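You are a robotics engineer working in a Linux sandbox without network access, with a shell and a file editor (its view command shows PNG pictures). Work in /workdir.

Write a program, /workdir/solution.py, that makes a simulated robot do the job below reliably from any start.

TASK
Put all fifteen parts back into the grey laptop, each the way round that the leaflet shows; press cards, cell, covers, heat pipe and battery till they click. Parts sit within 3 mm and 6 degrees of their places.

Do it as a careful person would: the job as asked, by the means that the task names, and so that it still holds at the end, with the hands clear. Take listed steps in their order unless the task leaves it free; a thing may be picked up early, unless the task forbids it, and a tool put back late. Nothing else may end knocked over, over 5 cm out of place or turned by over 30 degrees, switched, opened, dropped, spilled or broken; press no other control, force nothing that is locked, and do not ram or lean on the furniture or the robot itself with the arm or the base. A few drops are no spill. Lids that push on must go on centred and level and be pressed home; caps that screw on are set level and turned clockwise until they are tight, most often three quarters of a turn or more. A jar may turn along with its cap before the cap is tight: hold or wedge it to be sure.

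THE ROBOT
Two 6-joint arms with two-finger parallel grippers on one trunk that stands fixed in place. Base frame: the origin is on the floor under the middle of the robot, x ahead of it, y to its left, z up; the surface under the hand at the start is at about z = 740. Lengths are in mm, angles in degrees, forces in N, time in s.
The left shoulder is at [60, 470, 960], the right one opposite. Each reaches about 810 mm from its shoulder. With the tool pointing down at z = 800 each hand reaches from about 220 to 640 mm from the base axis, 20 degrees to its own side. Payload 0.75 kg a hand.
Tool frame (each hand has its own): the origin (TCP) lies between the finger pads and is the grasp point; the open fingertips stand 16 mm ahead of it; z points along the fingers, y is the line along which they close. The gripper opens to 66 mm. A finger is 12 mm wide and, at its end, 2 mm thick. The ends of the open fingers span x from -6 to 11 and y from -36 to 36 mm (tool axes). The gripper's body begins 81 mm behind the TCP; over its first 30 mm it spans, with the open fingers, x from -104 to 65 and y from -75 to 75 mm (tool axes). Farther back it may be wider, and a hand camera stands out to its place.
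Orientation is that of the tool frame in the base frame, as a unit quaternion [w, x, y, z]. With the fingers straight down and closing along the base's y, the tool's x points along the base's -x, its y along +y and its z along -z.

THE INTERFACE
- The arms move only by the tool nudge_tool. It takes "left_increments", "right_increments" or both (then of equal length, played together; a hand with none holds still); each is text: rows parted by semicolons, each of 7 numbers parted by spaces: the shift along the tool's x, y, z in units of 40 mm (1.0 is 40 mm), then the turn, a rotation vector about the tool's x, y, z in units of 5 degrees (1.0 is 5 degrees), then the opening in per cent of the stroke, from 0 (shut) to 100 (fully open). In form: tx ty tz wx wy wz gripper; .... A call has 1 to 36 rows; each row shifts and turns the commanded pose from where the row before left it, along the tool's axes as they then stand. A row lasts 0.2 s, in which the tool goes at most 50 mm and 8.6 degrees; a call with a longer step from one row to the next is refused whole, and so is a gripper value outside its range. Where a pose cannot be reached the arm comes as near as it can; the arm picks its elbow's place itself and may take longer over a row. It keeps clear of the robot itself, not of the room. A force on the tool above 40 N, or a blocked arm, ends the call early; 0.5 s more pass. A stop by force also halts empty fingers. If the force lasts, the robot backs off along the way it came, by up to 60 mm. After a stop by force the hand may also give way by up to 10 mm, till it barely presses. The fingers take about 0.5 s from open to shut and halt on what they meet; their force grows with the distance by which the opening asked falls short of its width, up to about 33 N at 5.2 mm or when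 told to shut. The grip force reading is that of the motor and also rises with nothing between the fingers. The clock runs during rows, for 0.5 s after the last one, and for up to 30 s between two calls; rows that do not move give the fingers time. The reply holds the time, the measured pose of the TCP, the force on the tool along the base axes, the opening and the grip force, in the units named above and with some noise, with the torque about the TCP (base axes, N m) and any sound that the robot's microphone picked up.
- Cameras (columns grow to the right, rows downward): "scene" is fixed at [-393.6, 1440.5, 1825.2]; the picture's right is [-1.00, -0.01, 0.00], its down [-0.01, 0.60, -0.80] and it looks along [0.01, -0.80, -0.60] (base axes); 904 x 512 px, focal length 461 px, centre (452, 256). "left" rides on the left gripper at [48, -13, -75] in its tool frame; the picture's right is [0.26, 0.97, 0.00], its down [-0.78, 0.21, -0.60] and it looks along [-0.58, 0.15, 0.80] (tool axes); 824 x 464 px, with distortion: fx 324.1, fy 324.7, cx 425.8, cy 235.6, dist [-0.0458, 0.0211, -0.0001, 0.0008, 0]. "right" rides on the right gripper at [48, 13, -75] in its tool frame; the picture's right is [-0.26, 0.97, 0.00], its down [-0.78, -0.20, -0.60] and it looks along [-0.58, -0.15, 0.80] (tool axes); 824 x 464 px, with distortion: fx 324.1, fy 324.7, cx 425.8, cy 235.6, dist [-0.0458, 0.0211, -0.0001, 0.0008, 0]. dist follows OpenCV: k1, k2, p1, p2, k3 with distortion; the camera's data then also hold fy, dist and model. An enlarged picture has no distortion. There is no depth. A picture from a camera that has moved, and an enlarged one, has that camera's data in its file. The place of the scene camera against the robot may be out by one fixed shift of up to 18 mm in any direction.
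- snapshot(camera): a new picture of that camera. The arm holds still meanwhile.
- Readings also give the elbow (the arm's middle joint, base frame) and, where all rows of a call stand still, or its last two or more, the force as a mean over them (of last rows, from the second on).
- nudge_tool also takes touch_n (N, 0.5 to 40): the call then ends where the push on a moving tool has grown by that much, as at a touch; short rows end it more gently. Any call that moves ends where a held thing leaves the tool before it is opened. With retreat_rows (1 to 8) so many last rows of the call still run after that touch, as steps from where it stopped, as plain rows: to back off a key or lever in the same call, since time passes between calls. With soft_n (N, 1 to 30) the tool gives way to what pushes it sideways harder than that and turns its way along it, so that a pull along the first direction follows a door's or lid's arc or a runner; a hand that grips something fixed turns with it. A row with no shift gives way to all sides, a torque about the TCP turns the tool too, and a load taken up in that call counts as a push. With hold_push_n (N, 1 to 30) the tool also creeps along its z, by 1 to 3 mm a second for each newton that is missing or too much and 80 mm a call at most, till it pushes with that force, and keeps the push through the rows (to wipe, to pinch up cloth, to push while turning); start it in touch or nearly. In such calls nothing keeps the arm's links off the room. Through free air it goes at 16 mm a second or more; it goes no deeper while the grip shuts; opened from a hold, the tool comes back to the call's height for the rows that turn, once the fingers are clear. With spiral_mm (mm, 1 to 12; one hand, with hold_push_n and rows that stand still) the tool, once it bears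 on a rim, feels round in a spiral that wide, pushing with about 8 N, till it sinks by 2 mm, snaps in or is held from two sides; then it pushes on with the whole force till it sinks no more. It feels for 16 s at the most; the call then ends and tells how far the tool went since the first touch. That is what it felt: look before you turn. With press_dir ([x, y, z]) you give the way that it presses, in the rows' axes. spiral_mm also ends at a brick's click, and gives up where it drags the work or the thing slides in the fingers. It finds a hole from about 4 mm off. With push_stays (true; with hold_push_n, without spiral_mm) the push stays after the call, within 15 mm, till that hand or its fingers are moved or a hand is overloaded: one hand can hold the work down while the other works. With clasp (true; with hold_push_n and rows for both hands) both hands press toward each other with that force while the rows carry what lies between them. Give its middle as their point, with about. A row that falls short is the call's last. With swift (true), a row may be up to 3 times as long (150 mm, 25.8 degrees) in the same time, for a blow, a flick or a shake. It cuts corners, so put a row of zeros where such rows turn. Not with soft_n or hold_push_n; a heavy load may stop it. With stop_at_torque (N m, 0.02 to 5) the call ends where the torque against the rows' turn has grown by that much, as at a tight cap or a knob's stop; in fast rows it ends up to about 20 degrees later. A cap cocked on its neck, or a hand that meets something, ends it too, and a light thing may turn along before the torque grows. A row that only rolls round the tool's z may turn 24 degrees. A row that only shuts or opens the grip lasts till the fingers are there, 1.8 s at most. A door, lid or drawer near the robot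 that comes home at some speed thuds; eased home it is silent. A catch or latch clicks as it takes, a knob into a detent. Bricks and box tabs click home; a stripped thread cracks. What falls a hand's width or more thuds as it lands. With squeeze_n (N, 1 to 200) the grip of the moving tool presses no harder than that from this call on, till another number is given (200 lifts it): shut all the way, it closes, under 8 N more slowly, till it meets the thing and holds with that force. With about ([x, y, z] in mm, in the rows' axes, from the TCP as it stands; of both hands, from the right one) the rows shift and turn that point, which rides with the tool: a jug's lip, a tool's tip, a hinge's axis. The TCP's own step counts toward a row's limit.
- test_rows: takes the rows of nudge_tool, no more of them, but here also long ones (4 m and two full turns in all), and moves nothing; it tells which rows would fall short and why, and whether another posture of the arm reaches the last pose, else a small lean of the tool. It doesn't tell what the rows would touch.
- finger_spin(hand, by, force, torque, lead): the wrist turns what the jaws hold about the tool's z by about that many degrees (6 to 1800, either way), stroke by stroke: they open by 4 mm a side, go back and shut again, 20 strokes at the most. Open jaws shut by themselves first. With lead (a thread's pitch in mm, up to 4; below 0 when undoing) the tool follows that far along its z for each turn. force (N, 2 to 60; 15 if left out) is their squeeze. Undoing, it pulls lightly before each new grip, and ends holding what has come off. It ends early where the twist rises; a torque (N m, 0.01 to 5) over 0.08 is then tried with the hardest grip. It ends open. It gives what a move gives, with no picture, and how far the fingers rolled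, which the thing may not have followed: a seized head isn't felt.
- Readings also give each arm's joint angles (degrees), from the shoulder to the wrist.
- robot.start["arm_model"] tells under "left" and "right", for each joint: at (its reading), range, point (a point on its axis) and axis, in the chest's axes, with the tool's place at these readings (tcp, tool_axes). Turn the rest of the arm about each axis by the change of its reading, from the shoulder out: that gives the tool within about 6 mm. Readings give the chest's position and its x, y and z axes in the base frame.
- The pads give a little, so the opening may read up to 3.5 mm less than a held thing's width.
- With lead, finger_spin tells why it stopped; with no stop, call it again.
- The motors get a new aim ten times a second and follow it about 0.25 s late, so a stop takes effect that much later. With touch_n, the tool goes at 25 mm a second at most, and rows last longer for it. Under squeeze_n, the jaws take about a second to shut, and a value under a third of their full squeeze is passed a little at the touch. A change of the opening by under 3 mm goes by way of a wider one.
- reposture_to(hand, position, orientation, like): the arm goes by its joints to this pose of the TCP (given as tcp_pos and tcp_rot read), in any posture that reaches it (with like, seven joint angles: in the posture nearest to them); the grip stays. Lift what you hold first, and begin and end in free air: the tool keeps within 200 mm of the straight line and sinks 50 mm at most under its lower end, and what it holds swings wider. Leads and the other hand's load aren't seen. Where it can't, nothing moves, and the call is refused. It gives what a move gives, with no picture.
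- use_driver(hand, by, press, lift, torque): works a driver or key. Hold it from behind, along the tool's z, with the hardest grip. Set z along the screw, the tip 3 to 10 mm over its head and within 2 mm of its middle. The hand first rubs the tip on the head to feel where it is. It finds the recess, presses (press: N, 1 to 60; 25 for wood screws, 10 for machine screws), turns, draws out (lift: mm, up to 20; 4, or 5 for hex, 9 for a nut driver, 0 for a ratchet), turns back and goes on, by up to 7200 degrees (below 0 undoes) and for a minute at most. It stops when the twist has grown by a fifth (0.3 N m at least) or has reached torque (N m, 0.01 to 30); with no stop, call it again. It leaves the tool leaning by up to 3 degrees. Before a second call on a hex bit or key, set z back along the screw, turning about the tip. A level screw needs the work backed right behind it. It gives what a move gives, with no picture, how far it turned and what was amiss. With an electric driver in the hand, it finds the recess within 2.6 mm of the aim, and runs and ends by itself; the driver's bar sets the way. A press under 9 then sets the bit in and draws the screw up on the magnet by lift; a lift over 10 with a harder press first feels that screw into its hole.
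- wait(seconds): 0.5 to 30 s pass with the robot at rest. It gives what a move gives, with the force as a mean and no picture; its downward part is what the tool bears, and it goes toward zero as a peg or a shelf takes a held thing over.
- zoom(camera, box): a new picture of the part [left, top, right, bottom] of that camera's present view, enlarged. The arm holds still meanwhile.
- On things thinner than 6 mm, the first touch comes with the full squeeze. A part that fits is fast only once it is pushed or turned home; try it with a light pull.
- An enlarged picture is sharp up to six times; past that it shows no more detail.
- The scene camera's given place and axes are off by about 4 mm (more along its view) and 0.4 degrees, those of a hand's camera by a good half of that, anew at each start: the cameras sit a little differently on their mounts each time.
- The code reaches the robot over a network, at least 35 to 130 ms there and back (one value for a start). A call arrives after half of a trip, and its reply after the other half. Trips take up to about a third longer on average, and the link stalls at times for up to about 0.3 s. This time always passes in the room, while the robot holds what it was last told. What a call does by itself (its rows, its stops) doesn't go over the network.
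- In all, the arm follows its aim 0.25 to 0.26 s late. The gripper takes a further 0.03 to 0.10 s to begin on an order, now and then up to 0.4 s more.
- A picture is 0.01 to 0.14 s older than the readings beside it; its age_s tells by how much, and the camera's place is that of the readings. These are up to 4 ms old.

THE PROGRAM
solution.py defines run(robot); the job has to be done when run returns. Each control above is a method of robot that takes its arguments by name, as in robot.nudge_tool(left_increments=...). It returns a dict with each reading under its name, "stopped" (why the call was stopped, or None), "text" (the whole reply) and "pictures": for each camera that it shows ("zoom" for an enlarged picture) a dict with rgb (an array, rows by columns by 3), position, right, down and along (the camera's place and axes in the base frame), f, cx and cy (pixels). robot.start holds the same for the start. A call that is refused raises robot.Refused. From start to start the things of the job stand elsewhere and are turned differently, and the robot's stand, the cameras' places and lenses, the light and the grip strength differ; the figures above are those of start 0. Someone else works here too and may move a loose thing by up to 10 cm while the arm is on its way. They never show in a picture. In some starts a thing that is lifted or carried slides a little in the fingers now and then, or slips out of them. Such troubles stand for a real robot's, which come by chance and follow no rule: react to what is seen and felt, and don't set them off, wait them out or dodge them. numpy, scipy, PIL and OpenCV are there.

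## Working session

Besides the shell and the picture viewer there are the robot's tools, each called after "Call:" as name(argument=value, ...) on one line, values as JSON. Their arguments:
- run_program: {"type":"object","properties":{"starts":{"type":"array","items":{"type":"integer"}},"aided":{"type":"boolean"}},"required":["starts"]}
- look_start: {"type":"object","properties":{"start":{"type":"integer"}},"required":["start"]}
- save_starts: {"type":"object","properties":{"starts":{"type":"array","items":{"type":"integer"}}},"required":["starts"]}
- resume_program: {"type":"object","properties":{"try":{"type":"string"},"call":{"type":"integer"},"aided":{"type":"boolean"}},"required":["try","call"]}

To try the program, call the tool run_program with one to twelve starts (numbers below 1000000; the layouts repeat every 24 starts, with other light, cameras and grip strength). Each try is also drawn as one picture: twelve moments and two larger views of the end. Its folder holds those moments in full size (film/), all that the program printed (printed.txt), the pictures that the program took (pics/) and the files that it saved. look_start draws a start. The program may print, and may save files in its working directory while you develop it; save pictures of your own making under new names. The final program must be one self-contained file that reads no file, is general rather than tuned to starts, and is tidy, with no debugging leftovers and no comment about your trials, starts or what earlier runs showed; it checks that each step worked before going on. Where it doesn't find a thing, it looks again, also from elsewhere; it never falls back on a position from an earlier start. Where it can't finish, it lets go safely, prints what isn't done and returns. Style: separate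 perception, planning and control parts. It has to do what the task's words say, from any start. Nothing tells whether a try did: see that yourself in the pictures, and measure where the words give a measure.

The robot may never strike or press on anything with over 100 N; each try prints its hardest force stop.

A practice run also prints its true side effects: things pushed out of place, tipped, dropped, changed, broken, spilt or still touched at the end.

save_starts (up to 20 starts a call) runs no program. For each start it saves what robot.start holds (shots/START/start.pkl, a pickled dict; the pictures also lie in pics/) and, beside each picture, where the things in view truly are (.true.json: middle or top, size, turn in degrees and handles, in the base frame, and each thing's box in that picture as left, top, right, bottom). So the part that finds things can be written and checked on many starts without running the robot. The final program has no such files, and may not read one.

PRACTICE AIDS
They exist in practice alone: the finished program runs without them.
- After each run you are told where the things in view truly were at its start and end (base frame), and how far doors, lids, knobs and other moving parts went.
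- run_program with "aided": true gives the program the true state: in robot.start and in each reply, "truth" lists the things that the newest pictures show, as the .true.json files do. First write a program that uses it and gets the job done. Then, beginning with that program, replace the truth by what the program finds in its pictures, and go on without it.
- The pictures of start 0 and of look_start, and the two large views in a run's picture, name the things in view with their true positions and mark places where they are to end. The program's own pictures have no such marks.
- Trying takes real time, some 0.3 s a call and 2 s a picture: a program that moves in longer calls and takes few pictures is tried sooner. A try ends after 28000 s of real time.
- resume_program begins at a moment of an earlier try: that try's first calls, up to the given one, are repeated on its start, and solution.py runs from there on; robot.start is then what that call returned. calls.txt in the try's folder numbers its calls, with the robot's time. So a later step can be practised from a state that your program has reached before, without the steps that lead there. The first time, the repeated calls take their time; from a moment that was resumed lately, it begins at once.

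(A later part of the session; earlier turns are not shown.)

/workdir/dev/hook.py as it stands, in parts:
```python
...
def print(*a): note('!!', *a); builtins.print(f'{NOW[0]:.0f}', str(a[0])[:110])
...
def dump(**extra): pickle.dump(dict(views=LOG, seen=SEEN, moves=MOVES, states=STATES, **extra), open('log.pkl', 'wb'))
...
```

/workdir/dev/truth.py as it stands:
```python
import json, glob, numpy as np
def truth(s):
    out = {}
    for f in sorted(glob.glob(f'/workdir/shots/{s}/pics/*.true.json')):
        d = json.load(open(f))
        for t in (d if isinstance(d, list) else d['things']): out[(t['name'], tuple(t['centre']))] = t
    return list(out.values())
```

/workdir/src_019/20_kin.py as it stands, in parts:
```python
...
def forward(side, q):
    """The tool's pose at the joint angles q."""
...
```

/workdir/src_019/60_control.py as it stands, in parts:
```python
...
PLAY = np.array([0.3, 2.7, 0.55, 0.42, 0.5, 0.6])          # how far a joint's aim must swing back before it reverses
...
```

```bash
cd /workdir && sed -n 330,460p src/70_job.py && cat src/50_plan.py
```

```text
                    self.travel_to(arm, shift(z=height) @ scene.laptop @ haul.part_tool)
                    scene.track_laptop(arm.look(), [])
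                tool = shift(z=-deeper) @ scene.laptop @ haul.part_tool
                arm.creep(shift(z=18) @ tool, TIP, weighing(0.25, 0.4, 0.3), 1.5)
                arm.reach(tool, TIP, 5)
                arm.creep(tool, TIP, weighing(1, 0.3, 0.3), 2.0, 2)
                arm.set_opening(0, 4)
                if not arm.grips(rim):
                    raise Trouble('the fingers missed the rim')
                arm.haul(haul.move @ arm.tool, TIP)
            except Trouble as trouble:
                print(f'drawing the laptop nearer: {trouble}')
            self.free_hand(self.busy)
            self.refind_laptop()

    # ---- one bay after another

    def seat(self, part, bay):
        """See how a part that was set down lies; in its bay it is pressed if need be and counted as seated."""
        scene, part.inspected = self.scene, True
        for presses_left in (2, 1, 0):
            lying = self.inspect(self.busy.look(), part)
            aside, _, turned, _ = deviation(part.model, bay.seat, lying)
            if self.link.latched or not (presses_left and bay.clicks and aside < 3 and turned < 6):
                break
            self.press(Errand(scene, part, bay), lying)
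        if in_place(bay, lying) and (self.link.latched or not bay.clicks):
            scene.loose.remove(part)
            scene.seated[bay] = shift(*lying[:2, 3], bay.seat[2, 3]) @ turn(z=yaw_of(lying))

    def fetch(self, part, bay, tried, attempt):
        """Move a part one stage toward its bay, and seat it if it gets there."""
        scene, errand = self.scene, Errand(self.scene, part, bay)
        if not part.inspected and errand.near_home(5) and (touch := best_touch(errand, self.busy)).cost < math.inf:
            if self.approach(errand, touch.side, touch.part_tool, STROKE) is not None:
                self.seat(part, bay)
            return
        pick = errand.best_pick(tried)
        if errand.badly_placed(pick, 14 + 3 * attempt) and (touch := best_drag(errand, self.busy)):
            return self.drag(errand, touch)
        if pick.side is None:
            raise Trouble(f'the {part.model.name} or its bay is out of reach')
        lying = self.approach(errand, pick.side, pick.part_tool, errand.widest_jaws(pick))
        if lying is None or Errand(scene, part, bay).crowding(pick) > errand.crowding(pick) + 5:
            return
        tried.append(pick)
        held = self.grip(self.busy, part.model, lying, pick)
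        scene.loose.remove(part)
        put = self.deliver(errand, self.busy, held, pick.grasp.hold.width, lying @ pick.part_tool)
        scene.loose.append(part)
        if put is None:
            part.pose = part.pose @ pick.part_tool @ inv(pick.grasp.part_tool())
            return self.refind_laptop()
        part.pose = scene.level @ put.lying
        self.seat(part, bay)

    def refit(self, bay):
        """Try to fill a bay."""
        scene, tried, near = self.scene, [], self.scene.laptop[:3, 3]
        self.link.latched, scene.doubted = False, []
        self.begun.add(bay)
        for attempt in range(ATTEMPTS):
            if bay in scene.seated:
                return
            self.seek([bay.model], near)
            parts = [part for part in scene.loose if part.model is bay.model]
            if not parts:
                return print(f'no {bay.model.name} is in sight')
            part = max(parts, key=lambda part: 1e3 * scene.in_laptop(part.pose[:3, 3])
                       + np.sign(bay.seat[0, 3]) * apply(inv(scene.laptop), part.pose[:3, 3])[0])
            try:
                self.fetch(part, bay, tried, attempt)
            except Trouble as trouble:
                print(f'{bay.model.name}: {trouble}')
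                near = part.pose[:3, 3] if part in scene.loose else apply(self.busy.tool, TIP)
                scene.doubted += [other for other in scene.loose if other is part]
                scene.loose = [other for other in scene.loose if other is not part]
                self.free_hand(self.busy)

    def free_hand(self, arm):
        if arm.opening == 0:
            with contextlib.suppress(Trouble):
                arm.set_opening(arm.gap + 8)
        self.back_off(arm)
        arm.opening = STROKE

    def recheck(self, bay):
        """Look once more at a seated part that is neither latched nor covered, and put it right if it has shifted."""
        scene = self.scene
        if bay not in scene.seated or bay.clicks or any(bay in beneath(upper) for upper in self.begun):
            return
        part = Part(bay.model, scene.level @ scene.seated[bay])
        view = self.look_at(part.pose[:3, 3], 200)
        with contextlib.suppress(Trouble):
            if view is None or in_place(bay, self.inspect(view, part), 3.3):
                return
        print(f'the {bay.model.name} seems to have shifted')
        del scene.seated[bay]
        scene.loose.append(part)
        self.refit(bay)

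    def refit_all(self):
        """Fill the bays in their order, none before those beneath it; what is left gets a second turn."""
        for bay in BAYS * 2:
            for other in beneath(bay) + [bay]:
                self.recheck(other)
            if all(lower in self.scene.seated for lower in beneath(bay)):
                self.refit(bay)


def run(robot):
    job = Job(robot)
    try:
        job.survey()
        job.draw_laptop_nearer()
        job.refit_all()
    except Trouble as trouble:
        print(f'giving up: {trouble}')
    try:
        job.free_hand(job.busy)
        job.park(job.busy)
    except Trouble as trouble:
        print(f'withdrawing: {trouble}')
    left = [bay.model.name for bay in BAYS if job.scene is None or bay not in job.scene.seated]
    print('not fitted: ' + ', '.join(left) if left else 'all fifteen parts are fitted')

# ---------------------------------------------------------------- planning: postures and paths

PLATFORM_FRONT, PLATFORM_TOP, BASE_RADIUS = 174.0, 855.0, 100.0    # the robot's own body, with the room it keeps
# Points on the gripper's body, the block opposite its camera, the camera and the wrist, in the tool's frame.
GRIPPER = np.array([[x, y, z] for xs, ys, zs in (
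    ((-35, -2, 30), np.linspace(-75, 75, 11), (-81, -111)), ((-104, -85, -60), (-24, -8, 8, 24), (-81, -125)),
    ((50, 70), np.linspace(-38, 38, 6), (-72, -125)), ((-45, 45), (-45, 45), (-200,)))
    for x in xs for y in ys for z in zs], float)
FINGER_SKIN = np.array([[x, y, 15.2 - back] for back in (0, 2, 5, 10, 20, 35) for y in (0, 1.5 + 0.38 * back)
                        for x in np.linspace(-0.9 - 0.32 * back, 9.1 + 0.21 * back, 5)])
FINGERTIP = FINGER_BLADE[[2, 0]]    # the two corners of a tip, the second on the camera's side
CARRYING_ROOM = 16.0
FOLD = np.array([0, -0.5, 1, 0, -0.5, 0])    # the change of the joints that draws the hand in


def leeway(q):
    """How far each joint is from its nearer limit."""
    return np.minimum(q - LOWEST_JOINTS, HIGHEST_JOINTS - q)


def strain(side, tools):
    """What poses of the tool cost the arm; infinite where it cannot take them or those just above them."""
    room = np.minimum(leeway(inverse(side, tools)), leeway(inverse(side, shift(z=25) @ tools)))
    costs = ((1 - room / 12).clip(0) + 3 * (1 - room / 2).clip(0)).sum(-1)
    return np.where(room.min(-1) < 0, math.inf, costs)


def pose_error(tool, goal, point):
    """The shift of a point of the tool and the turn, in the base's axes, that take the tool to the goal."""
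    return np.r_[apply(goal, point) - apply(tool, point), rotvec(goal @ inv(tool))]


def jacobian(side, q, point):
    tool = forward(side, q)
    return np.array([pose_error(tool, forward(side, q + 0.01 * axis), point) for axis in np.eye(6)]).T / 0.01


def nearest_posture(side, tool, near, point):
    """The posture for a pose of the tool; at the arm's limits the tool leans so that the point still gets there."""
    q = inverse(side, tool)
    if leeway(q).min() >= 0 and abs(q[5] - near[5]) < 120:
        return q
    return least_squares(lambda q: pose_error(forward(side, q), tool, point) * [1, 1, 1, 0.2, 0.2, 0.6],
                         np.clip(near, LOWEST_JOINTS, HIGHEST_JOINTS), bounds=(LOWEST_JOINTS, HIGHEST_JOINTS)).x


def bearing(side, point):
    """The direction from an arm's shoulder to a point."""
    return math.degrees(math.atan2(point[1] - SHOULDER[side][1], point[0] - SHOULDER[side][0]))


def stretch(points):
    """How far points are from the nearer shoulder, seen from above."""
    return np.min([np.linalg.norm((points - shoulder)[..., :2], axis=-1) for shoulder in SHOULDER.values()], axis=0)


def viewpoint(side, mount, target, distance, heading):
    """A posture that shows target in the part of the picture above the fingers, from as steeply as it can."""
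    upright = facing(heading, 16.0) @ shift(*-apply(mount, distance * np.array([0, -0.33, 0.94])))
    outward = bearing(side, target)
    for lean in (0, -10, 10, -20, 20, -30, -40):
        tool = shift(*target) @ turn(z=outward) @ turn(y=lean) @ turn(z=-outward) @ upright
        q = inverse(side, tool)
        if leeway(q).min() >= 0 and stretch(apply(tool, GRIPPER)).min() > BASE_RADIUS + 10:
            return q
    return None


def spaced(side, start, end, step):
    """Joint angles from start (left out) to end, so close that the tool goes step mm at most between them."""
    for count in itertools.count(1):
        path = np.linspace(start, end, count + 1)
        tools = [forward(side, q) for q in path]
        moves = (inv(a) @ b for a, b in zip(tools, tools[1:]))
        if all(norm(move[:3, 3]) <= step and norm(rotvec(move)) <= step * 0.18 for move in moves):
            return list(path[1:])


def raised(side, q, height):
    """The posture with the hand so much higher, by the shoulder alone."""
    reach = norm(forward(side, q)[:2, 3] - SHOULDER[side][:2])
    return q - np.eye(6)[1] * np.degrees(height / reach)


class Relief:
    """The heights of everything that the hands could meet, on a millimetre grid."""
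    CORNER, CELLS = np.array([0, -850]), np.array([1100, 1700])

    def __init__(self, scene, without=None):
        self.heights = np.full(self.CELLS[::-1], TABLE - 10, np.float32)
        self.firm = np.zeros(self.CELLS[::-1], np.uint8)    # where a part could be laid on top
        posts = LAPTOP_RIM + [post for bay in BAYS for post in bay.guides]
        shapes = [(apply(scene.level, prism.corners()), 1) for prism in scene.laptop_prisms()]
        shapes += [(apply(scene.level, post.corners()), 0) for post in posts]
        shapes += [(apply(part.pose, prism.corners()), 0) for part in scene.loose if part is not without
                   for prism in part.model.prisms]
        shapes += [(corners, 0) for corners in scene.surroundings()]
        for corners, firm in sorted(shapes, key=lambda shape: shape[0][:, 2].max()):
            paint(self.heights, corners[:, :2] - self.CORNER, float(corners[:, 2].max()))
            paint(self.firm, corners[:, :2] - self.CORNER, firm)
        self.near = cv2.dilate(self.heights, np.ones((3, 3)))
        self.around = np.maximum(cv2.dilate(self.heights, np.ones((17, 17))), PEDESTAL)
        self.around[:, :int(PLATFORM_FRONT - self.CORNER[0])] = PLATFORM_TOP
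        for x, y, z in SHOULDER.values():
            paint(self.around, disc(x, y, BASE_RADIUS, 0, 0, GREY).outline - self.CORNER, z + 100)

    def under(self, grid, points):
        cells = np.clip(np.round(points[..., :2]).astype(int) - self.CORNER, 0, self.CELLS - 1)
        return grid[cells[..., 1], cells[..., 0]]

    def room(self, heights, points):
        return (points[..., 2] - self.under(heights, points)).min(-1)

    def finger_room(self, tools, opening):
        return self.room(self.near, apply_each(tools, np.vstack(finger_pieces(opening, [FINGER_SKIN]))))

    def crowding(self, tools, opening, width=None):
        """What it costs to have the hand at poses and to shut it there to a width; infinite if it hits something."""
        fingers, body = self.finger_room(tools, opening), self.room(self.around, apply_each(tools, GRIPPER))
        costs = (0.8 - fingers).clip(0) + 6 * (-1 - fingers).clip(0) + (9 - body).clip(0) / 3
        if width:
            shutting = np.minimum(self.finger_room(tools, width + 1), self.finger_room(tools, (width + opening) / 2))
            costs += 8 * (np.minimum(fingers, 0.5) - shutting - 0.5).clip(0)
        return np.where((fingers < -2.5) | (body < 3), math.inf, costs)

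    def reach_costs(self, side, tools, opening, width=None):
        """Strain and crowding together, for many poses of the tool."""
        costs = strain(side, tools)
        costs[costs < math.inf] += self.crowding(tools[costs < math.inf], opening, width)
        return costs


def route(side, start, end, relief, load, step):
    """A low path between two postures that keeps the hand and its load (points in the tool's frame) clear."""
    points, plain = np.vstack([GRIPPER, load]), np.array([start] + spaced(side, start, end, step))
    arch = np.sin(np.linspace(0, np.pi, len(plain))).clip(0) ** 0.6
    options = []
    for fold in (0, 12, 25, 45, -15):
        path = np.clip(plain + fold * arch[:, None] * FOLD, LOWEST_JOINTS, HIGHEST_JOINTS)
        lifts = np.zeros(len(path))
        for k, q in enumerate(path):
            while lifts[k] < 400 and relief.room(
                    relief.around, apply(forward(side, raised(side, q, lifts[k])), points)) < CARRYING_ROOM:
                lifts[k] += 4 + lifts[k] / 10
        lifts = np.max([np.r_[lifts[1:], 0], lifts, np.r_[0, lifts[:-1]]], axis=0)
        lifts = np.minimum(np.maximum.accumulate(lifts), np.maximum.accumulate(lifts[::-1])[::-1])
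        options.append((lifts.max() + abs(fold), [raised(side, q, lift) for q, lift in zip(path, lifts)]))
        if lifts.max() < 25:
            break
    return min(options, key=lambda option: option[0])[1] + [end]
```

```bash
cd /workdir && cat src/55_grasp.py && cat src/20_kin.py
```

```text
# ---------------------------------------------------------------- planning: grasps

PITCHES = (-33, -27, -21, -14, -7, 0, 7, 14, 21, 27, 32, 35, 37.5)
JAW_MARGIN = 4.5
TIPPINGS = (0, 5, 10, 15, 20, 25, 30, 35)
STOPOVER_COST = 6.0    # of setting a part down in the laptop, to take it with the other hand or another grasp
DRAG = 40.0            # how far a part that cannot be gripped is drawn over the table
EASY_REACH = 690.0     # the stretch up to which the bays are easy to fill


@dataclass(eq=False)
class Grasp:
    hold: Hold
    spot: np.ndarray    # between the fingertips, in the part's frame, with x along the sides that are held
    lean: np.ndarray    # the tool's pose in that spot's frame
    cost: float

    @functools.cache
    def part_tool(self, spin=0):
        """The tool's pose in the part's frame, with the jaws askew by spin."""
        return self.spot @ turn(z=spin) @ self.lean


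@dataclass
class Pick:
    cost: float
    side: str = None
    grasp: Grasp = None
    spin: float = 0

    @property
    def part_tool(self):
        return self.grasp.part_tool(self.spin)


@dataclass
class Put:
    cost: float
    lying: np.ndarray = None      # the part's pose in the laptop's frame
    standing: np.ndarray = None   # and its pose as it is let go, which may be tipped on an edge
    final: bool = False


def deviation(model, wanted, found):
    """How far a part is from a pose: sideways and upward (mm), and turned and tilted (degrees)."""
    error = inv(wanted) @ found
    turned = abs(wrap(yaw_of(error), model.period)) if model.period else 0.0
    return norm(error[:2, 3]), error[2, 3], turned, tilt_of(error)


def cheapest(options):
    return min(options, key=lambda option: option.cost)


def touching(heading, pitch, roll=0.0):
    """The tool with the lowest part of its fingertips on the origin."""
    lean = facing(heading, pitch) @ turn(x=roll)
    corners = apply(lean, FINGERTIP)
    share = np.clip(0.5 - pitch / 70, 0, 1)
    x, y, _ = (1 - share) * corners[0] + share * corners[1]
    return shift(-x, -y, -corners[:, 2].min()) @ lean


@functools.cache
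def grasps_of(model):
    """The ways to hold a part; a thick one can also be held near its top."""
    return [Grasp(hold, shift(*hold.middle, hold.height + higher) @ turn(z=hold.heading) @ shift(x=offset),
                  touching(flip, pitch),
                  hold.cost + ((pitch - 16) / 22) ** 2 + 3 * abs(offset) / model.radius + 2 * higher)
            for hold in model.holds for flip in (0, 180) for pitch in PITCHES
            for offset in np.unique(np.linspace(-hold.span, hold.span, 5))
            for higher in ((0, 2) if hold.height > 0 else (0,))]


def spins_for(model, hold):
    """The angles by which the jaws may stand askew; they turn the part straight as they shut."""
    if model.period == 0:
        return range(0, 360, 30)
    if model is HEAT_PIPE or hold.width > 55:
        return (0,)
    return (0, -12, 12, -24, 24) if hold.width < 45 else (0, -12, 12)


def jaws_for(hold, skew=0.0):
    """The opening with which to come down round a part."""
    return min(hold.width / math.cos(math.radians(skew)) + 2 * JAW_MARGIN + abs(skew) / 3, STROKE)


def tipped(model, lying, angle):
    """A part's pose in the laptop when it stands on its near edge, tipped toward the robot."""
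    way = math.copysign(1, lying[1, 1])
    edge = shift(y=-way * model.prisms[0].outline[:, 1].max())
    return lying @ edge @ turn(x=way * angle) @ inv(edge)


@functools.cache
def footprint(model):
    xs, ys = (np.linspace(-size / 2, size / 2, size // 2) for size in model.size[:2])
    return np.array(list(itertools.product(xs, ys, [0])))


class Errand:
    """The planner for bringing one part to its bay, directly or by way of a stopover."""

    def __init__(self, scene, part, bay):
        self.laptop, self.part, self.model, self.bay = scene.level, part, part.model, bay
        self.relief = Relief(scene, without=part)
        self.cradled = part.pose[2, 3] > PEDESTAL - 3 and not scene.in_laptop(part.pose[:3, 3])
        foot = apply(part.pose, footprint(self.model))
        sunk = np.median(self.relief.under(self.relief.heights, foot) - foot[:, 2])
        self.start = shift(z=max(sunk, 0)) @ part.pose
        seats = [bay.seat @ turn(z=spin) for spin in np.arange(0, 360, self.model.period or 90)]
        self.finals = [Put(angle / 2, seat, tipped(self.model, seat, angle), True)
                       for angle in TIPPINGS for seat in seats]

    def choose(self, puts, side, part_tool, width):
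        """The best of some puts for a hand that holds the part so."""
        if not puts:
            return Put(math.inf)
        tools = self.laptop @ np.array([put.standing for put in puts]) @ part_tool
        costs = self.relief.reach_costs(side, tools, width + 3) + [put.cost for put in puts]
        return replace(puts[costs.argmin()], cost=costs.min())

    def resting(self, place):
        """The put that lets the part lie over a place in the laptop, the dearer the less steadily; or None."""
        relief, foot = self.relief, footprint(self.model)
        points = apply(self.laptop @ place, foot)
        heights = relief.under(relief.heights, points)
        bearing_points = heights > heights.max() - 0.5
        if not relief.under(relief.firm, points[bearing_points]).all():
            return None
        border = relief.under(relief.near, apply(self.laptop @ place, foot * (1 + 3 / np.array(self.model.size))))
        margin = cv2.pointPolygonTest(cv2.convexHull(foot[bearing_points, :2].astype(np.float32)), (0, 0), True)
        if border.max() > heights.max() + 0.5 or margin < 7:
            return None
        lying = shift(z=heights.max() - LAPTOP_LEVEL) @ place
        return Put(STOPOVER_COST + max(0, min(*self.model.size[:2], 36) / 2 - margin), lying, lying)

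    def finishes(self):
        """The picks from which the part could go straight into its bay, cheapest first."""
        picks = []
        for side, grasp in itertools.product(SHOULDER, grasps_of(self.model)):
            put = self.choose(self.finals, side, grasp.part_tool(), grasp.hold.width)
            picks.append(Pick(grasp.cost + put.cost, side, grasp))
        return sorted((pick for pick in picks if pick.cost < math.inf), key=lambda pick: pick.cost)

    def stopovers(self):
        """Where the part could be set down, with the cost of going on from there."""
        spins, half_turn = [turn(z=yaw) for yaw in range(0, 180, 15)], turn(z=180)
        places = [shift(x, y) @ spin for x in range(-140, 141, 10) for y in range(-85, 86, 15) for spin in spins]
        puts = list(filter(None, map(self.resting, places)))
        puts += [Put(put.cost, put.lying @ half_turn, put.lying @ half_turn) for put in puts]
        if not puts or not self.finishes:
            return []
        lyings = self.laptop @ np.array([put.lying for put in puts])
        onward = np.min([pick.cost + self.taking(pick.side, lyings @ pick.grasp.part_tool(spin), pick.grasp.hold, spin)
                         for pick in self.finishes[:50] for spin in spins_for(self.model, pick.grasp.hold)], axis=0)
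        return [replace(put, cost=put.cost + cost) for cost, put in zip(onward, puts) if cost < math.inf]

    def best_put(self, side, part_tool, width, limit=math.inf):
        """Where a hand should bring the part that it holds so; what costs more than limit is of no interest."""
        best = self.choose(self.finals, side, part_tool, width)
        limit = min(limit, best.cost)
        if limit <= STOPOVER_COST:
            return best
        stopovers = [put for put in self.stopovers if put.cost < limit]
        return cheapest([best, self.choose(stopovers, side, part_tool, width)])

    def skew(self, spin):
        return spin if self.model.period else 0.0

    def taking(self, side, tools, hold, spin):
        """What it costs to take the part by a hold with the tool at these poses."""
        costs = self.relief.reach_costs(side, tools, jaws_for(hold, self.skew(spin)), hold.width)
        return costs + abs(self.skew(spin)) * max(self.model.radius, 40) / 200

    def picks(self, side, hold, spin):
        """The picks by one hand at a hold, with what each costs at the part's present place."""
        grasps = [grasp for grasp in grasps_of(self.model) if grasp.hold is hold]
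        costs = self.taking(side, self.start @ np.array([grasp.part_tool(spin) for grasp in grasps]), hold, spin)
        return [Pick(grasp.cost + cost, side, grasp, spin) for grasp, cost in zip(grasps, costs) if cost < math.inf]

    def best_pick(self, tried):
        """The hand and grasp with which to take the part: askew if need be, and unlike the picks already tried."""
        picks = [pick for side in SHOULDER for hold in self.model.holds for spin in spins_for(self.model, hold)
                 for pick in self.picks(side, hold, spin)]
        for pick, old in itertools.product(picks, tried):
            if pick.side == old.side and pick.grasp.hold is old.grasp.hold:
                pick.cost += 1.5 * math.exp(-norm(pick.part_tool[:3, 3] - old.part_tool[:3, 3]) / 8)
        best, weighed = Pick(math.inf), set()
        for pick in sorted(picks, key=lambda pick: pick.cost):
            if pick.cost < best.cost and (pick.side, pick.grasp) not in weighed:
                weighed.add((pick.side, pick.grasp))
                put = self.best_put(pick.side, pick.grasp.part_tool(), pick.grasp.hold.width, best.cost - pick.cost)
                pick.cost += put.cost
                best = cheapest([best, pick])
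        return best

    def badly_placed(self, pick, bearable):
        """Whether the part could be drawn away from a place that adds more than is bearable to the best pick's cost."""
        return (pick.cost > bearable and not self.cradled and bool(self.finishes)
                and pick.cost > self.finishes[0].cost + bearable)

    def crowding(self, pick, wider=0.0):
        opening = min(jaws_for(pick.grasp.hold, self.skew(pick.spin)) + wider, STROKE)
        return self.relief.crowding(self.start @ pick.part_tool, opening, pick.grasp.hold.width)

    def standoff(self, laptop_tool, width):
        """How far above a pose in the laptop's frame the fingertips would meet something."""
        return -self.relief.finger_room(self.laptop @ laptop_tool, width)

    def way_home(self):
        """The shift over the table that would bring the part to its bay, or None if it lies turned against it."""
        seat = self.laptop @ self.bay.seat
        return shift(*(seat - self.part.pose)[:2, 3]) if deviation(self.model, seat, self.part.pose)[2] < 8 else None

    def near_home(self, within):
        return self.way_home() is not None and norm(self.way_home()[:3, 3]) < within

    def widest_jaws(self, pick):
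        """The opening with which to come down round the part: wider than needed where there is room."""
        wider = 0
        while wider < 6 and abs(self.crowding(pick, wider + 4) - self.crowding(pick)) < 0.1:
            wider += 2
        return min(jaws_for(pick.grasp.hold, self.skew(pick.spin)) + wider, STROKE)


# ---------------------------------------------------------------- planning: pressing and dragging

@dataclass
class Touch:
    cost: float
    side: str
    part_tool: np.ndarray
    move: np.ndarray    # the shift over the table that the hand is to make in touch


@functools.cache
def leans():
    """The poses of the tool with its shut fingertips on the origin, and what each costs."""
    angles = list(itertools.product(range(0, 360, 15), (-45, -39) + PITCHES, (0, -15, 15, -28, 28, -40, 40)))
    return (np.array([touching(*angle) for angle in angles]),
            np.array([((pitch - 12) / 15) ** 2 + (roll / 15) ** 2 for _, pitch, roll in angles]))


def top_spots(model):
    """Points on a part's top that a fingertip may bear on, its middle first."""
    a, b = np.minimum(0.3 * np.array(model.size[:2]), 16)
    spots = [(x, y, max(prism.high for prism in model.prisms
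                        if cv2.pointPolygonTest(prism.outline.astype(np.float32), (x, y), True) > -4))
             for x, y in ((0, 0), (-a, 0), (a, 0), (0, -b), (0, b))]
    return [spot for spot in spots if spot[2] > spots[0][2] - 1.5]


def best_touch(errand, arm, move=np.eye(4)):
    """How to bear on a part with shut fingertips, if possible with the arm that is there."""
    poses, lean_costs = leans()
    options = []
    for side, (k, spot) in itertools.product(SHOULDER, enumerate(top_spots(errand.model))):
        tools = shift(*apply(errand.start, spot)) @ poses
        turns = np.degrees(np.arccos(np.clip((tools[:, :3, :3] * arm.tool[:3, :3]).sum((1, 2)) / 2 - 0.5, -1, 1)))
        costs = lean_costs + 3 * (k > 0) + (turns / 60 if side == arm.side else 4) + np.maximum(*(
            errand.relief.reach_costs(side, shift(z=1) @ poses, 0) for poses in (tools, move @ tools)))
        options.append(Touch(costs.min(), side, inv(errand.start) @ tools[costs.argmin()], move))
    return cheapest(options)


def best_drag(errand, arm):
    """How to draw a part by a fingertip into its bay, or by a clear way toward the middle of the arms' reach."""
    relief, foot = errand.relief, apply(errand.start, footprint(errand.model))
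    moves = [shift(*apply(turn(z=angle), [DRAG, 0, 0])) for angle in range(0, 360, 20)]
    if errand.near_home(20):
        moves = [errand.way_home()]

    def awkwardness(move):
        middle = apply(move, errand.start[:3, 3])
        swept = np.vstack([foot + share * move[:3, 3] for share in (0.3, 0.6, 1)])
        blocked = max(0, -relief.room(relief.heights, swept) - 1)
        return abs(stretch(middle) - 450) + 3 * max(0, 320 - middle[0]) + 10 * blocked

    touches = (best_touch(errand, arm, move) for move in sorted(moves, key=awkwardness)[:3])
    return next((touch for touch in touches if touch.cost < math.inf), None)


def best_haul(scene):
    """How to draw the laptop nearer by its rim, under 4 cm from its first place; None if there is no need."""
    seats = apply(scene.level, [bay.seat[:3, 3] for bay in BAYS])
    others = np.vstack([np.empty((0, 3))] + [apply(part.pose, footprint(part.model)) for part in scene.loose])
    clear, back = np.array(LAPTOP.size[:2]) / 2 + 3, shift(*(scene.first_place - scene.level)[:2, 3])
    moves = [shift(x, y) @ back for x in (0, -15, -25) for y in range(-28, 29, 7)]
    moves = [move for move in moves if (np.abs(apply(inv(move @ scene.level), others)[:, :2]) > clear).any(1).all()]
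    move = min(moves, key=lambda move: stretch(apply(move, seats)).max(), default=np.eye(4))
    if stretch(seats).max() < max(EASY_REACH, stretch(apply(move, seats)).max() + 8):
        return None
    relief, grasps, options = Relief(scene), grasps_of(LAPTOP), []
    tools = scene.level @ np.array([grasp.part_tool() for grasp in grasps])
    off_line = np.abs(np.cross(tools[:, :3, 3] - scene.level[:3, 3], move[:3, 3])[:, 2]) / max(norm(move[:3, 3]), 1)
    for side in SHOULDER:
        costs = relief.reach_costs(side, shift(z=2) @ tools, jaws_for(LAPTOP.holds[0])) + strain(side, move @ tools)
        costs += off_line / 25 + [grasp.cost for grasp in grasps]
        options.append(Touch(costs.min(), side, grasps[costs.argmin()].part_tool(), move))
    return cheapest(options) if cheapest(options).cost < math.inf else None

# ---------------------------------------------------------------- kinematics

UPPER_ARM, UPPER_ARM_BEND, FOREARM, HAND = 305.94, 11.31, 300.0, 199.8
SHOULDER = {'left': np.array([60.0, 470.0, 960.0]), 'right': np.array([60.0, -470.0, 960.0])}
SENSE = {'left': -1.0, 'right': 1.0}
LOWEST_JOINTS = np.array([-120.0, -80.0, 24.0, -140.0, 14.0, -174.0])
HIGHEST_JOINTS = np.array([120.0, 67.0, 170.0, 140.0, 120.0, 174.0])


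def about_y(angle):
    c, s = math.cos(math.radians(angle)), math.sin(math.radians(angle))
    return np.array([[c, 0, s], [0, 1, 0], [-s, 0, c]])


def about_z(angle):
    c, s = math.cos(math.radians(angle)), math.sin(math.radians(angle))
    return np.array([[c, -s, 0], [s, c, 0], [0, 0, 1]])


def forward(side, q):
    """The tool's pose at the joint angles q."""
    sense = SENSE[side]
    waist = about_z(sense * q[0])
    upper, fore = waist @ about_y(q[1] + UPPER_ARM_BEND), waist @ about_y(q[1] + q[2])
    tool = fore @ about_z(sense * q[3]) @ about_y(q[4]) @ about_z(sense * q[5])
    return pose(SHOULDER[side] + UPPER_ARM * upper[:, 2] + FOREARM * fore[:, 2] + HAND * tool[:, 2], tool)


def inverse(side, tool):
    """The joint angles (elbow up, wrist bent down) for one or many poses of the tool; stretched out beyond reach."""
    sense = SENSE[side]
    x, y, z = (tool[..., :3, 3] - HAND * tool[..., :3, 2] - SHOULDER[side]).T
    cosine = (x * x + y * y + z * z - UPPER_ARM ** 2 - FOREARM ** 2) / (2 * UPPER_ARM * FOREARM)
    bend = np.arccos(np.clip(cosine, -1, 1))
    waist = np.arctan2(y, x)
    upper = np.arctan2(np.hypot(x, y), z) - np.arctan2(FOREARM * np.sin(bend), UPPER_ARM + FOREARM * np.cos(bend))
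    along_x, along_y, up = tool.T[:3, :3].swapaxes(0, 1)
    out, aside = np.cos(waist) * along_x + np.sin(waist) * along_y, np.cos(waist) * along_y - np.sin(waist) * along_x
    below = np.cos(upper + bend) * out - np.sin(upper + bend) * up
    ahead = np.sin(upper + bend) * out + np.cos(upper + bend) * up
    angles = np.degrees([sense * waist, upper, bend, sense * np.arctan2(aside[2], below[2]),
                         np.arccos(ahead[2].clip(-1, 1)), sense * np.arctan2(ahead[1], -ahead[0])])
    return angles.T + [0, -UPPER_ARM_BEND, UPPER_ARM_BEND, 0, 0, 0]


def facing(heading, pitch):
    """A downward tool with its camera toward heading, leaning so that the camera rises with pitch."""
    return pose(rotation=about_z(heading) @ np.diag([1.0, -1.0, -1.0]) @ about_y(pitch))
```

```bash
cd /workdir && cat dev/hook.py dev/lib.py /tmp/mv.py /tmp/t6.py; cat dev/res.py
```

```text
# ---- development only
import pickle, time, traceback, base64, zlib, sys, builtins
np.set_printoptions(suppress=True, precision=2, linewidth=200)
LOG, SEEN, MOVES, NOW, CALLS, STATES, TAG, JOB = [], [], [], [0.0], [0], [], [''], []
NOTES, REPLY = open('notes.txt', 'w'), [None]
def note(*a): builtins.print(f'{NOW[0]:6.1f} #{CALLS[0]}', *a, flush=True, file=NOTES)
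def print(*a): note('!!', *a); builtins.print(f'{NOW[0]:.0f}', str(a[0])[:110])
def wrapped(owner, name):
    def deco(f):
        old = owner[name] if isinstance(owner, dict) else getattr(owner, name)
        new = lambda *a, **k: f(old, *a, **k)
        owner.__setitem__(name, new) if isinstance(owner, dict) else setattr(owner, name, new)
    return deco
G = globals()
@wrapped(Arm, 'look')
def _(old, self, *a):
    v = old(self, *a); v.number = len(LOG); s = JOB[0].scene
    LOG.append(dict(side=self.side, jpg=cv2.imencode('.jpg', v.image.astype('u1'), [1, 96])[1], lens=v.lens, joints=v.joints, gap=v.gap, offsets=self.offsets.copy(), mount=self.mount.copy(), given=None, t=NOW[0], tag=TAG[0], by=sys._getframe(2).f_code.co_name + '/' + sys._getframe(3).f_code.co_name, call=CALLS[0],
                    seated=s and {BAYS.index(b): T for b, T in s.seated.items()}, loose=s and [(p.model.name, p.pose) for p in s.loose], laptop=s and s.laptop))
    return v
@wrapped(Arm, 'send')
def _(old, self, aims, rest=0):
    before = self.aim.copy(), self.read.copy()
    try: old(self, aims, rest)
    finally:
        r = REPLY[0] or self.link.robot.start
        MOVES.append(dict(side=self.side, before=before, aim=self.aim.copy(), read=self.read.copy(), n=len(aims), t=r['time_s'], sag=self.sag.copy(), force=r[self.side + '_ft_force'], torque=r[self.side + '_ft_torque'], gap=self.gap, opening=self.opening, call=CALLS[0], by=sys._getframe(2).f_code.co_name))
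@wrapped(Link, 'call')
def _(old, self, control, **k):
    CALLS[0] += 1; r = old(self, control, **k); NOW[0] = r.get('time_s', NOW[0])
    if control != 'zoom': REPLY[0] = r
    if r.get('heard') or r.get('stopped'): note('    heard', r.get('heard'), 'stopped', r.get('stopped'), control)
    return r
def seen(kind, view, model, guess, s):
    SEEN.append((view.number, model.name, s.pose, guess, s.support))
    note('    ' + kind, view.number, f'{s.support:.2f} {s.length:.0f}', s.pose[:3, 3] - guess[:3, 3], rotvec(inv(guess) @ s.pose), 'at', s.pose[:3, 3].round(1), f'tilt {tilt_of(s.pose):.1f}'); return s
@wrapped(G, 'sight')
def _(old, view, model, guess, doubt): return seen('sight', view, model, guess, old(view, model, guess, doubt))
@wrapped(G, 'sight_held')
def _(old, view, model, held): return seen('inhand', view, model, view.tool @ held, old(view, model, held))
LAST = [None]
@wrapped(G, 'fit')
def _(old, *a): LAST[0] = old(*a); return LAST[0]
@wrapped(Scene, 'track_laptop')
def _(old, self, view, *a):
    b = self.laptop
    try: old(self, view, *a)
    finally:
        s = LAST[0]; SEEN.append((view.number, 'laptop', s.pose, b, s.support))
        note('    laptop', view.number, f'{s.support:.2f} {s.length:.0f}', s.pose[:3, 3] - b[:3, 3], rotvec(inv(self.level) @ s.pose), f'z {s.pose[2, 3]:.1f}')
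@wrapped(Scene, 'discover')
def _(old, self, views, models):
    before = list(self.loose); r = old(self, views, models)
    note('  discover', [v.number for v in views], len(models), [(p.model.name, *p.pose[:2, 3].round().astype(int).tolist(), round(yaw_of(p.pose))) for p in self.loose if p not in before], 'missing', [m.name for m in self.wanted()]); return r
@wrapped(G, 'calibrate_joints')
def _(old, arms, *a):
    r = old(arms, *a); note('calibrated', r[0][:3, 3], r[1], [arm.offsets for arm in arms]); return r
@wrapped(Arm, 'creep')
def _(old, self, goal, point, *a):
    c, e = CALLS[0], pose_error(self.tool, goal, point); r = old(self, goal, point, *a)
    note('    creep', CALLS[0] - c, e.round(1), '->', pose_error(self.tool, goal, point).round(1), f'{r:.1f}'); return r
@wrapped(Errand, 'best_pick')
def _(old, self, tried):
    p = old(self, tried)
    if p.side: note('PICK', self.model.name, self.part.pose[:3, 3].round(), p.side, f'cost {p.cost:.1f} pitch {np.degrees(np.arcsin(p.grasp.part_tool()[2, 0])):.0f} spin {p.spin} width {p.grasp.hold.width} at', apply(p.grasp.part_tool(), TIP).round(0))
    return p
@wrapped(Job, 'grip')
def _(old, self, arm, model, lying, pick):
    r = old(self, arm, model, lying, pick); note(f'  held gap {arm.gap}', 'tip in part', apply(inv(r), FINGERTIP).round(1).tolist(), 'turn', rotvec(r @ pick.grasp.part_tool()).round(1)); return r
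LAND = [None, None]
@wrapped(Job, 'land')
def _(old, self, errand, arm, put, held):
    standing = put.standing; note('  land at', standing[:3, 3], round(tilt_of(standing)), f'standoff {errand.standoff(standing @ inv(held), arm.gap + 1):.1f}'); LAND[:] = standing, held
    try: old(self, errand, arm, put, held)
    finally: LAND[0] = None
    e = inv(self.scene.laptop @ standing) @ arm.tool @ LAND[1]; note('  landed', e[:3, 3], rotvec(e), 'latched' * self.link.latched)
@wrapped(Job, 'check_hold')
def _(old, self, arm, model, held):
    r = LAND[1] = old(self, arm, model, held)
    if LAND[0] is not None: e = inv(self.scene.laptop @ LAND[0]) @ arm.tool @ r; note('    off', e[:3, 3], rotvec(e))
    return r
@wrapped(Arm, 'lean')
def _(old, self, force, point, *a):
    old(self, force, point, *a); note('    lean', force, apply(inv(JOB[0].scene.laptop) @ self.tool, point), REPLY[0][self.side + '_ft_force'])
@wrapped(Job, 'inspect')
def _(old, self, view, part):
    lying = inv(self.scene.level) @ part.pose; r = old(self, view, part); note('  LIES', part.model.name, (inv(lying) @ r)[:3, 3], rotvec(inv(lying) @ r), 'latched' * self.link.latched); return r
@wrapped(G, 'find_leaflet')
def _(old, views, laptop):
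    r = old(views, laptop); note('leaflet', (inv(laptop) @ r)[:2, 3]); return r
@wrapped(Arm, 'stroke')
def _(old, self, move, force, point):
    b = self.tool; old(self, move, force, point); note('  STROKE', self.side, move, 'went', pose_error(b, self.tool, point), REPLY[0][self.side + '_ft_force'])
@wrapped(Arm, 'haul')
def _(old, self, goal, point):
    b, c = self.tool, CALLS[0]
    try: old(self, goal, point)
    finally: note('  HAUL', self.side, CALLS[0] - c, pose_error(b, goal, point), 'went', pose_error(b, self.tool, point), 'gap', self.gap)
@wrapped(Job, 'refind_laptop')
def _(old, self, *a):
    b = self.scene.laptop; r = old(self, *a); note('  refound laptop', r, self.scene.laptop[:3, 3] - b[:3, 3], f'{yaw_of(inv(b) @ self.scene.laptop):.1f}'); return r
@wrapped(Job, 'draw_laptop_nearer')
def _(old, self): STATES.append(state(self)); note('== haul state', len(STATES) - 1); old(self)
@wrapped(Job, 'refit')
def _(old, self, bay):
    if bay in self.scene.seated: return
    STATES.append(state(self)); TAG[0] = BAYS.index(bay); note('== bay', TAG[0], bay.model.name, 'state', len(STATES) - 1); old(self, bay)
    note('== done' if bay in self.scene.seated else '== FAILED', TAG[0])
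@wrapped(Job, '__init__')
def _(old, self, robot): JOB[:] = [self]; old(self, robot)
def dump(**extra): pickle.dump(dict(views=LOG, seen=SEEN, moves=MOVES, states=STATES, **extra), open('log.pkl', 'wb'))
def state(job):
    s = job.scene
    return dict(calls=CALLS[0], bay=len(STATES), arms={k: {n: v for n, v in a.__dict__.items() if n != 'link'} for k, a in job.arms.items()},
                busy=job.busy and job.busy.side, laptop=s.laptop, leaflet=s.leaflet, first_place=s.first_place, loose=[(p.model.name, p.pose) for p in s.loose], seated={BAYS.index(b): T for b, T in s.seated.items()})
def restore(robot, st):
    job = Job.__new__(Job); job.arms = {}; job.link = Link(robot); CALLS[0] = st['calls']; models = {b.model.name: b.model for b in BAYS}; JOB[:] = [job]
    for k, d in st['arms'].items():
        a = job.arms[k] = Arm.__new__(Arm); a.link = job.link; a.__dict__.update(d)
    job.begun = {BAYS[k] for k in st['seated']}; job.busy = job.arms.get(st['busy']); s = job.scene = Scene(st['laptop']); s.leaflet = st['leaflet'] if 'leaflet' in st else pose(st['surroundings'][2][[4, 5]].mean(0) + [6, 0, 0], s.level[:3, :3]); s.first_place = st.get('first_place', s.level)
    s.loose = [Part(models[n], T) for n, T in st['loose']]; s.seated = {BAYS[k]: T for k, T in st['seated'].items()}
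    return job
_run = run
def run(robot):
    t = time.process_time()
    try: _run(robot)
    except Exception: traceback.print_exc(file=sys.stdout)
    note('cpu', round(time.process_time() - t), 'views', len(LOG)); dump()
import glob, pickle, sys, json, time
import os
for _f in sorted(glob.glob(os.environ.get('SRC', '/workdir/src') + '/*.py')): exec(compile(open(_f).read(), _f, 'exec'))
np.set_printoptions(suppress=True, precision=2, linewidth=220)
exec(open('/workdir/dev/truth.py').read())
def save(f, im): cv2.imwrite(f, np.ascontiguousarray(np.clip(im, 0, 255).astype('u1')[..., ::-1]))
def _m(p, R): return pose(p, Rotation.from_matrix(np.array(R).T).as_matrix())
CAM = {'left': _m([47.6, -13, -75], [[0.257, 0.966, 0], [-0.775, 0.206, -0.598], [-0.578, 0.153, 0.802]]), 'right': _m([47.6, 12.6, -74.8], [[-0.257, 0.966, 0], [-0.775, -0.206, -0.598], [-0.578, -0.153, 0.802]])}
class FakeArm:
    def __init__(s, side, offsets=None, mount=None): s.side = side; s.offsets = np.zeros(6) if offsets is None else np.array(offsets); s.mount = CAM[side] if mount is None else mount
def draw(view, items, scale=1, gain=1):
    "items: (prisms, pose[, covers])"
    im = cv2.resize(np.clip(view.image * gain, 0, 255).astype('u1'), None, fx=scale, fy=scale, interpolation=cv2.INTER_CUBIC)
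    for it in items:
        e = expected_edges(view, *it)
        if len(e.points) == 0: continue
        off, found = measure_edges(view.image, e, 3.0); found = ((abs(off) < 1.7) * found).max(1) > 0.5
        for p, f in zip((e.pixels + 0.5) * scale - 0.5, found): cv2.circle(im, tuple((p * 16).astype(int)), 12, (0, 255, 0) if f else (255, 0, 255), -1, cv2.LINE_AA, 4)
    return im
def montage(f, ims, cols, scale=1):
    ims = [cv2.resize(np.clip(i, 0, 255).astype('u1'), None, fx=scale, fy=scale, interpolation=cv2.INTER_AREA) for i in ims]
    h = max(i.shape[0] for i in ims); w = max(i.shape[1] for i in ims)
    M = np.zeros(((len(ims) + cols - 1) // cols * h, cols * w, 3), np.uint8)
    for k, im in enumerate(ims): M[k // cols * h:k // cols * h + im.shape[0], k % cols * w:k % cols * w + im.shape[1]] = im
    save(f, M)
def text(im, s, y=16): cv2.putText(im, s, (3, y), 0, 0.55, (255, 255, 0), 2); return im
def make_view(l, k=0):
    a = FakeArm(l['side'], l['offsets'], l['mount']); a.given_mount = l['given']; K = l['lens']
    v = View(dict(rgb=cv2.imdecode(l['jpg'], 1), f=K[0, 0], cx=K[0, 2] + .5, cy=K[1, 2] + .5), a, l['joints'], l['gap']); v.tag = l['tag']; v.t = l['t']; v.number = k
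    return v
class Lazy:
    def __init__(s, logs): s.logs = logs
    def __len__(s): return len(s.logs)
    def __getitem__(s, k): return make_view(s.logs[k], k)
def load(run, as_logged=True):
    L = pickle.load(open(f'/workdir/runs/{run}/log.pkl', 'rb'))
    return Lazy(L['views']), None, L
def calib(views, arms):
    for a in arms.values(): calibrate_mount(a, [v for v in views if v.arm is a and v.tag in ('sweep', 'first', 'calib')])
    for v in views: v.locate()
    S = []
    for v in views:
        if v.tag in ('first', 'calib'):
            C = candidates(v, LAPTOP, shift(520, 50, 750) @ turn(z=-90), (200, 200), 25, 3)
            s = max((fit(v, LAPTOP.prisms, c, (20, 20, 20, 5, 5, 5), 10) for c in C), key=lambda s: s.support)
            S.append((v, inv(v.camera) @ s.pose)); v.support = s.support; lap = s.pose
    lap, miss = calibrate_joints(list(arms.values()), S, shift(*lap[:2, 3], 750) @ turn(z=yaw_of(lap)))
    for v in views: v.locate()
    return lap, miss, S
NAMES = {'laptop touchpad': TOUCHPAD, 'laptop speaker': SPEAKER, 'cooling fan': FAN, 'green memory module': MEMORY, 'black drive card': DRIVE, 'white wireless card': WIRELESS, 'clock cell': CELL, 'red port board': PORT_BOARD, 'copper heat pipe': HEAT_PIPE, 'blue heat spreader': SPREADER, 'perforated shield': SHIELD, 'slim battery': BATTERY}
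def true_parts(s):
    return [(NAMES[t['name']], shift(t['centre'][0], t['centre'][1], t['centre'][2] - t['size'][2] / 2) @ turn(z=t['yaw']) @ shift(y=-7 if 'pipe' in t['name'] else 0), t) for t in truth(s % 24) if t['name'] in NAMES]
exec(open('/workdir/dev/lib.py').read())
L=pickle.load(open(f'/workdir/runs/{sys.argv[1]}/log.pkl','rb'))
for m in L['moves']:
    if int(sys.argv[2])<=m['call']<=int(sys.argv[3]): print(m['call'],m['by'][:6],m['n'],'daim',(m['aim']-m['before'][0]).round(1),'dread',(m['read']-m['before'][1]).round(1),'lag',(m['aim']-m['read']).round(1),'sag',m['sag'].round(1),'q',m['read'].round(0),np.round(m['force']))
exec(open('/workdir/dev/lib.py').read())
for p in sorted(glob.glob('/workdir/runs/02[01]_*/log.pkl') + glob.glob('/workdir/runs/019_*/log.pkl')):
    L = pickle.load(open(p, 'rb')); M = L['moves']; out = []
    for side in ('right', 'left'):
        ms = [m for m in M if m['side'] == side and m['by'] == 'follow']
        up = [(m['aim'] - m['read'])[1] for m in ms if (m['read'] - m['before'][1])[1] < -0.8 and m['n'] <= 5 and m['read'][1] > 35]
        dn = [(m['aim'] - m['read'])[1] for m in ms if (m['read'] - m['before'][1])[1] > 0.8 and m['n'] <= 5 and m['read'][1] > 35]
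        far = [(m['aim'] - m['read'])[1] for m in ms if (m['read'] - m['before'][1])[1] > 5 and m['n'] > 7 and m['read'][1] > 45]
        out.append(f'{side[0]} up {np.median(up):.2f} dn {np.median(dn):.2f} play {np.median(dn) - np.median(up):.2f} far {np.round(np.percentile(far, [0, 50, 100]), 1)}')
    print(p.split('/')[3], ' | '.join(out))
"usage: res.py run state_index script  -> solution.py with the embedded state STATE"
import pickle, sys, base64, zlib, subprocess
L = pickle.load(open(f'/workdir/runs/{sys.argv[1]}/log.pkl', 'rb')); st = L['states'][int(sys.argv[2])]
open('/tmp/_state.py', 'w').write(f"STATE = pickle.loads(zlib.decompress(base64.b64decode('{base64.b64encode(zlib.compress(pickle.dumps(st))).decode()}')))\n")
subprocess.run(['/workdir/dev/mk.sh', '/tmp/_state.py', sys.argv[3]]); print('call', st['calls'])
```

```bash
cd /workdir && export OMP_NUM_THREADS=1 && cat > /tmp/t7.py <<'E'
exec(open('/workdir/dev/lib.py').read())
rows=[]
for p in sorted(glob.glob('/workdir/runs/02[01]_*/log.pkl') + glob.glob('/workdir/runs/019_*/log.pkl')):
    L = pickle.load(open(p, 'rb')); M = L['moves']; run=p.split('/')[3]
    for m in M:
        if m['by']!='follow' or m['n']<4: continue
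        d=(m['read'] - m['before'][1]); 
        side=m['side']
        lag=m['aim']-m['read']
        # wanted reading, if the last way was w
        rows.append((run,m['call'],side,m['n'],m['opening']==0 and m['gap']>2,m['sag'].copy(),lag,m['read'],d,m['before'][0]-m['before'][1],m['before'][1],m['force']))
pickle.dump(rows,open('/tmp/rows.pkl','wb'))
print(len(rows))
# height error: assume the way is down if lag is nearer to sag+play/2 
out=[]
for r in rows:
    run,call,side,n,load,sag,lag,q,d,lag0,q0,f=r
    if n<6: continue
    way=np.where(np.abs(lag-sag-PLAY/2)<np.abs(lag-sag+PLAY/2),1,-1)
    want=q+lag-sag-way*PLAY/2
    out.append((forward(side,q)[2,3]-forward(side,want)[2,3],way[1],r))
e=np.array([o[0] for o in out]); w=np.array([o[1] for o in out]); ld=np.array([o[2][4] for o in out])
for name,k in (('down',w>0),('up',w<0),('down load',(w>0)&ld),('up load',(w<0)&ld)):
    print(name,k.sum(),np.percentile(e[k],[0,0.5,2,10,50,90,98,100]).round(1))
for o in sorted(out,key=lambda o:o[0])[:25]:
    run,call,side,n,load,sag,lag,q,d,lag0,q0,f=o[2]
    print(f'{o[0]:.0f}',o[1],run,call,side[0],n,int(load),'sag',sag[1:3].round(1),'lag',lag[1:3].round(1),'lag0',lag0[1:3].round(1),'q0',q0[1:3].round(),'q',q[1:3].round())
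E
python /tmp/t7.py
```

```text
4083
down 1494 [-26.7 -18.4 -15.1 -11.7  -5.3   0.8   3.7   8.4]
up 1316 [-13.9  -6.9  -2.9   0.    4.9  10.1  15.3  29.4]
down load 473 [-20.5 -18.  -14.9 -12.3  -6.3   1.6   4.8   7.9]
up load 104 [-2.5 -2.4 -1.3  0.2  7.4 13.9 18.2 20. ]
-27 1 019_start70 61 l 6 0 sag [-2.8  3.9] lag [-2.3  0.4] lag0 [-1.4  3.6] q0 [49. 33.] q [38. 51.]
-26 1 021_start94 678 l 16 0 sag [-2.3  1.8] lag [-2.1 -1.2] lag0 [-3.7  1.5] q0 [40. 44.] q [32. 62.]
-22 1 021_start80 25 l 6 0 sag [-2.3  2.1] lag [-2.2  0.3] lag0 [-0.9  1.8] q0 [58. 22.] q [45. 39.]
-21 1 020_start76 673 l 11 0 sag [-0.3  0.3] lag [-0.  -1.3] lag0 [-1.6  0.5] q0 [  1. 101.] q [36. 69.]
-21 1 021_start80 10 r 6 0 sag [-1.7  1.7] lag [-1.5 -0.1] lag0 [-0.4  1.5] q0 [58. 24.] q [45. 39.]
-21 1 021_start78 270 r 20 1 sag [-0.6 -0.2] lag [-0.3 -1.7] lag0 [-1.9  0.1] q0 [ 19. 134.] q [62. 48.]
-20 1 020_start95 23 l 24 0 sag [-2.5  2.8] lag [-2.   0.3] lag0 [-1.1  2.5] q0 [54. 30.] q [36. 65.]
-19 1 021_start92 507 l 15 1 sag [0.2 0. ] lag [ 0.2 -1.5] lag0 [-1.1 -0.2] q0 [ 14. 132.] q [56. 54.]
-18 1 020_start73 372 r 21 1 sag [-0.4 -0. ] lag [-0.1 -1.4] lag0 [-1.7  0.3] q0 [  9. 148.] q [62. 45.]
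-18 1 019_start66 404 r 41 1 sag [0.5 0.4] lag [ 0.8 -0.8] lag0 [-0.9  0.6] q0 [ 18. 133.] q [61. 48.]
-17 1 021_start78 169 r 16 1 sag [-0.2  0.2] lag [-0.2  0.2] lag0 [-1.5  0.5] q0 [ 21. 130.] q [64. 46.]
-17 1 020_start76 325 l 9 0 sag [0.4 0.4] lag [ 0.4 -0.5] lag0 [-1.   0.7] q0 [  3. 102.] q [36. 66.]
-17 1 021_start94 70 r 11 0 sag [ 1.1 -1. ] lag [ 1.1 -1.9] lag0 [-0.3 -0.7] q0 [-11. 119.] q [40. 51.]
-17 1 020_start85 461 l 12 0 sag [-0.9  0.5] lag [-0.8  0.5] lag0 [-2.2  0.4] q0 [36. 88.] q [62. 46.]
-17 1 020_start76 676 r 14 0 sag [-0.9  0.7] lag [-0.5 -0.4] lag0 [-2.2  1. ] q0 [  0. 103.] q [42. 59.]
-16 1 020_start76 467 l 6 0 sag [-0.8  0.2] lag [-0.8  0.2] lag0 [-2.2  0.2] q0 [46. 75.] q [63. 41.]
-16 1 019_start65 525 r 10 0 sag [-3.   3.8] lag [-2.5  1.3] lag0 [-1.7  3.5] q0 [55. 40.] q [ 16. 110.]
-16 1 020_start73 125 l 10 0 sag [-1.4  1. ] lag [-1.4  1. ] lag0 [-2.8  1.2] q0 [63. 46.] q [51. 66.]
-16 1 019_start58 415 r 7 0 sag [-1.1  0.6] lag [-0.9  0.1] lag0 [-2.4  0.9] q0 [60. 48.] q [60. 48.]
-16 1 019_start64 817 r 10 0 sag [-0.3 -0.1] lag [-0.2 -1. ] lag0 [-1.7  0.2] q0 [-19. 127.] q [32. 65.]
-16 1 019_start65 116 l 66 1 sag [0.3 0.1] lag [ 0.6 -0.8] lag0 [-1.1  0.4] q0 [ 18. 139.] q [59. 55.]
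-16 1 020_start95 162 r 10 0 sag [-1.2  0.1] lag [-1.2  0.2] lag0 [0.2 0.4] q0 [63. 51.] q [54. 70.]
-16 1 020_start82 200 l 21 0 sag [ 0.2 -0.3] lag [ 0.3 -0.7] lag0 [-1.2  0. ] q0 [ -0. 103.] q [52. 63.]
-16 1 021_start84 549 l 10 0 sag [ 0.2 -0.3] lag [ 0.7 -1.7] lag0 [-1.2 -0. ] q0 [ 17. 107.] q [54. 45.]
-16 1 020_start79 500 l 10 0 sag [ 1.  -0.7] lag [ 1.3 -2.1] lag0 [-0.4 -0.4] q0 [  7. 124.] q [37. 79.]
```

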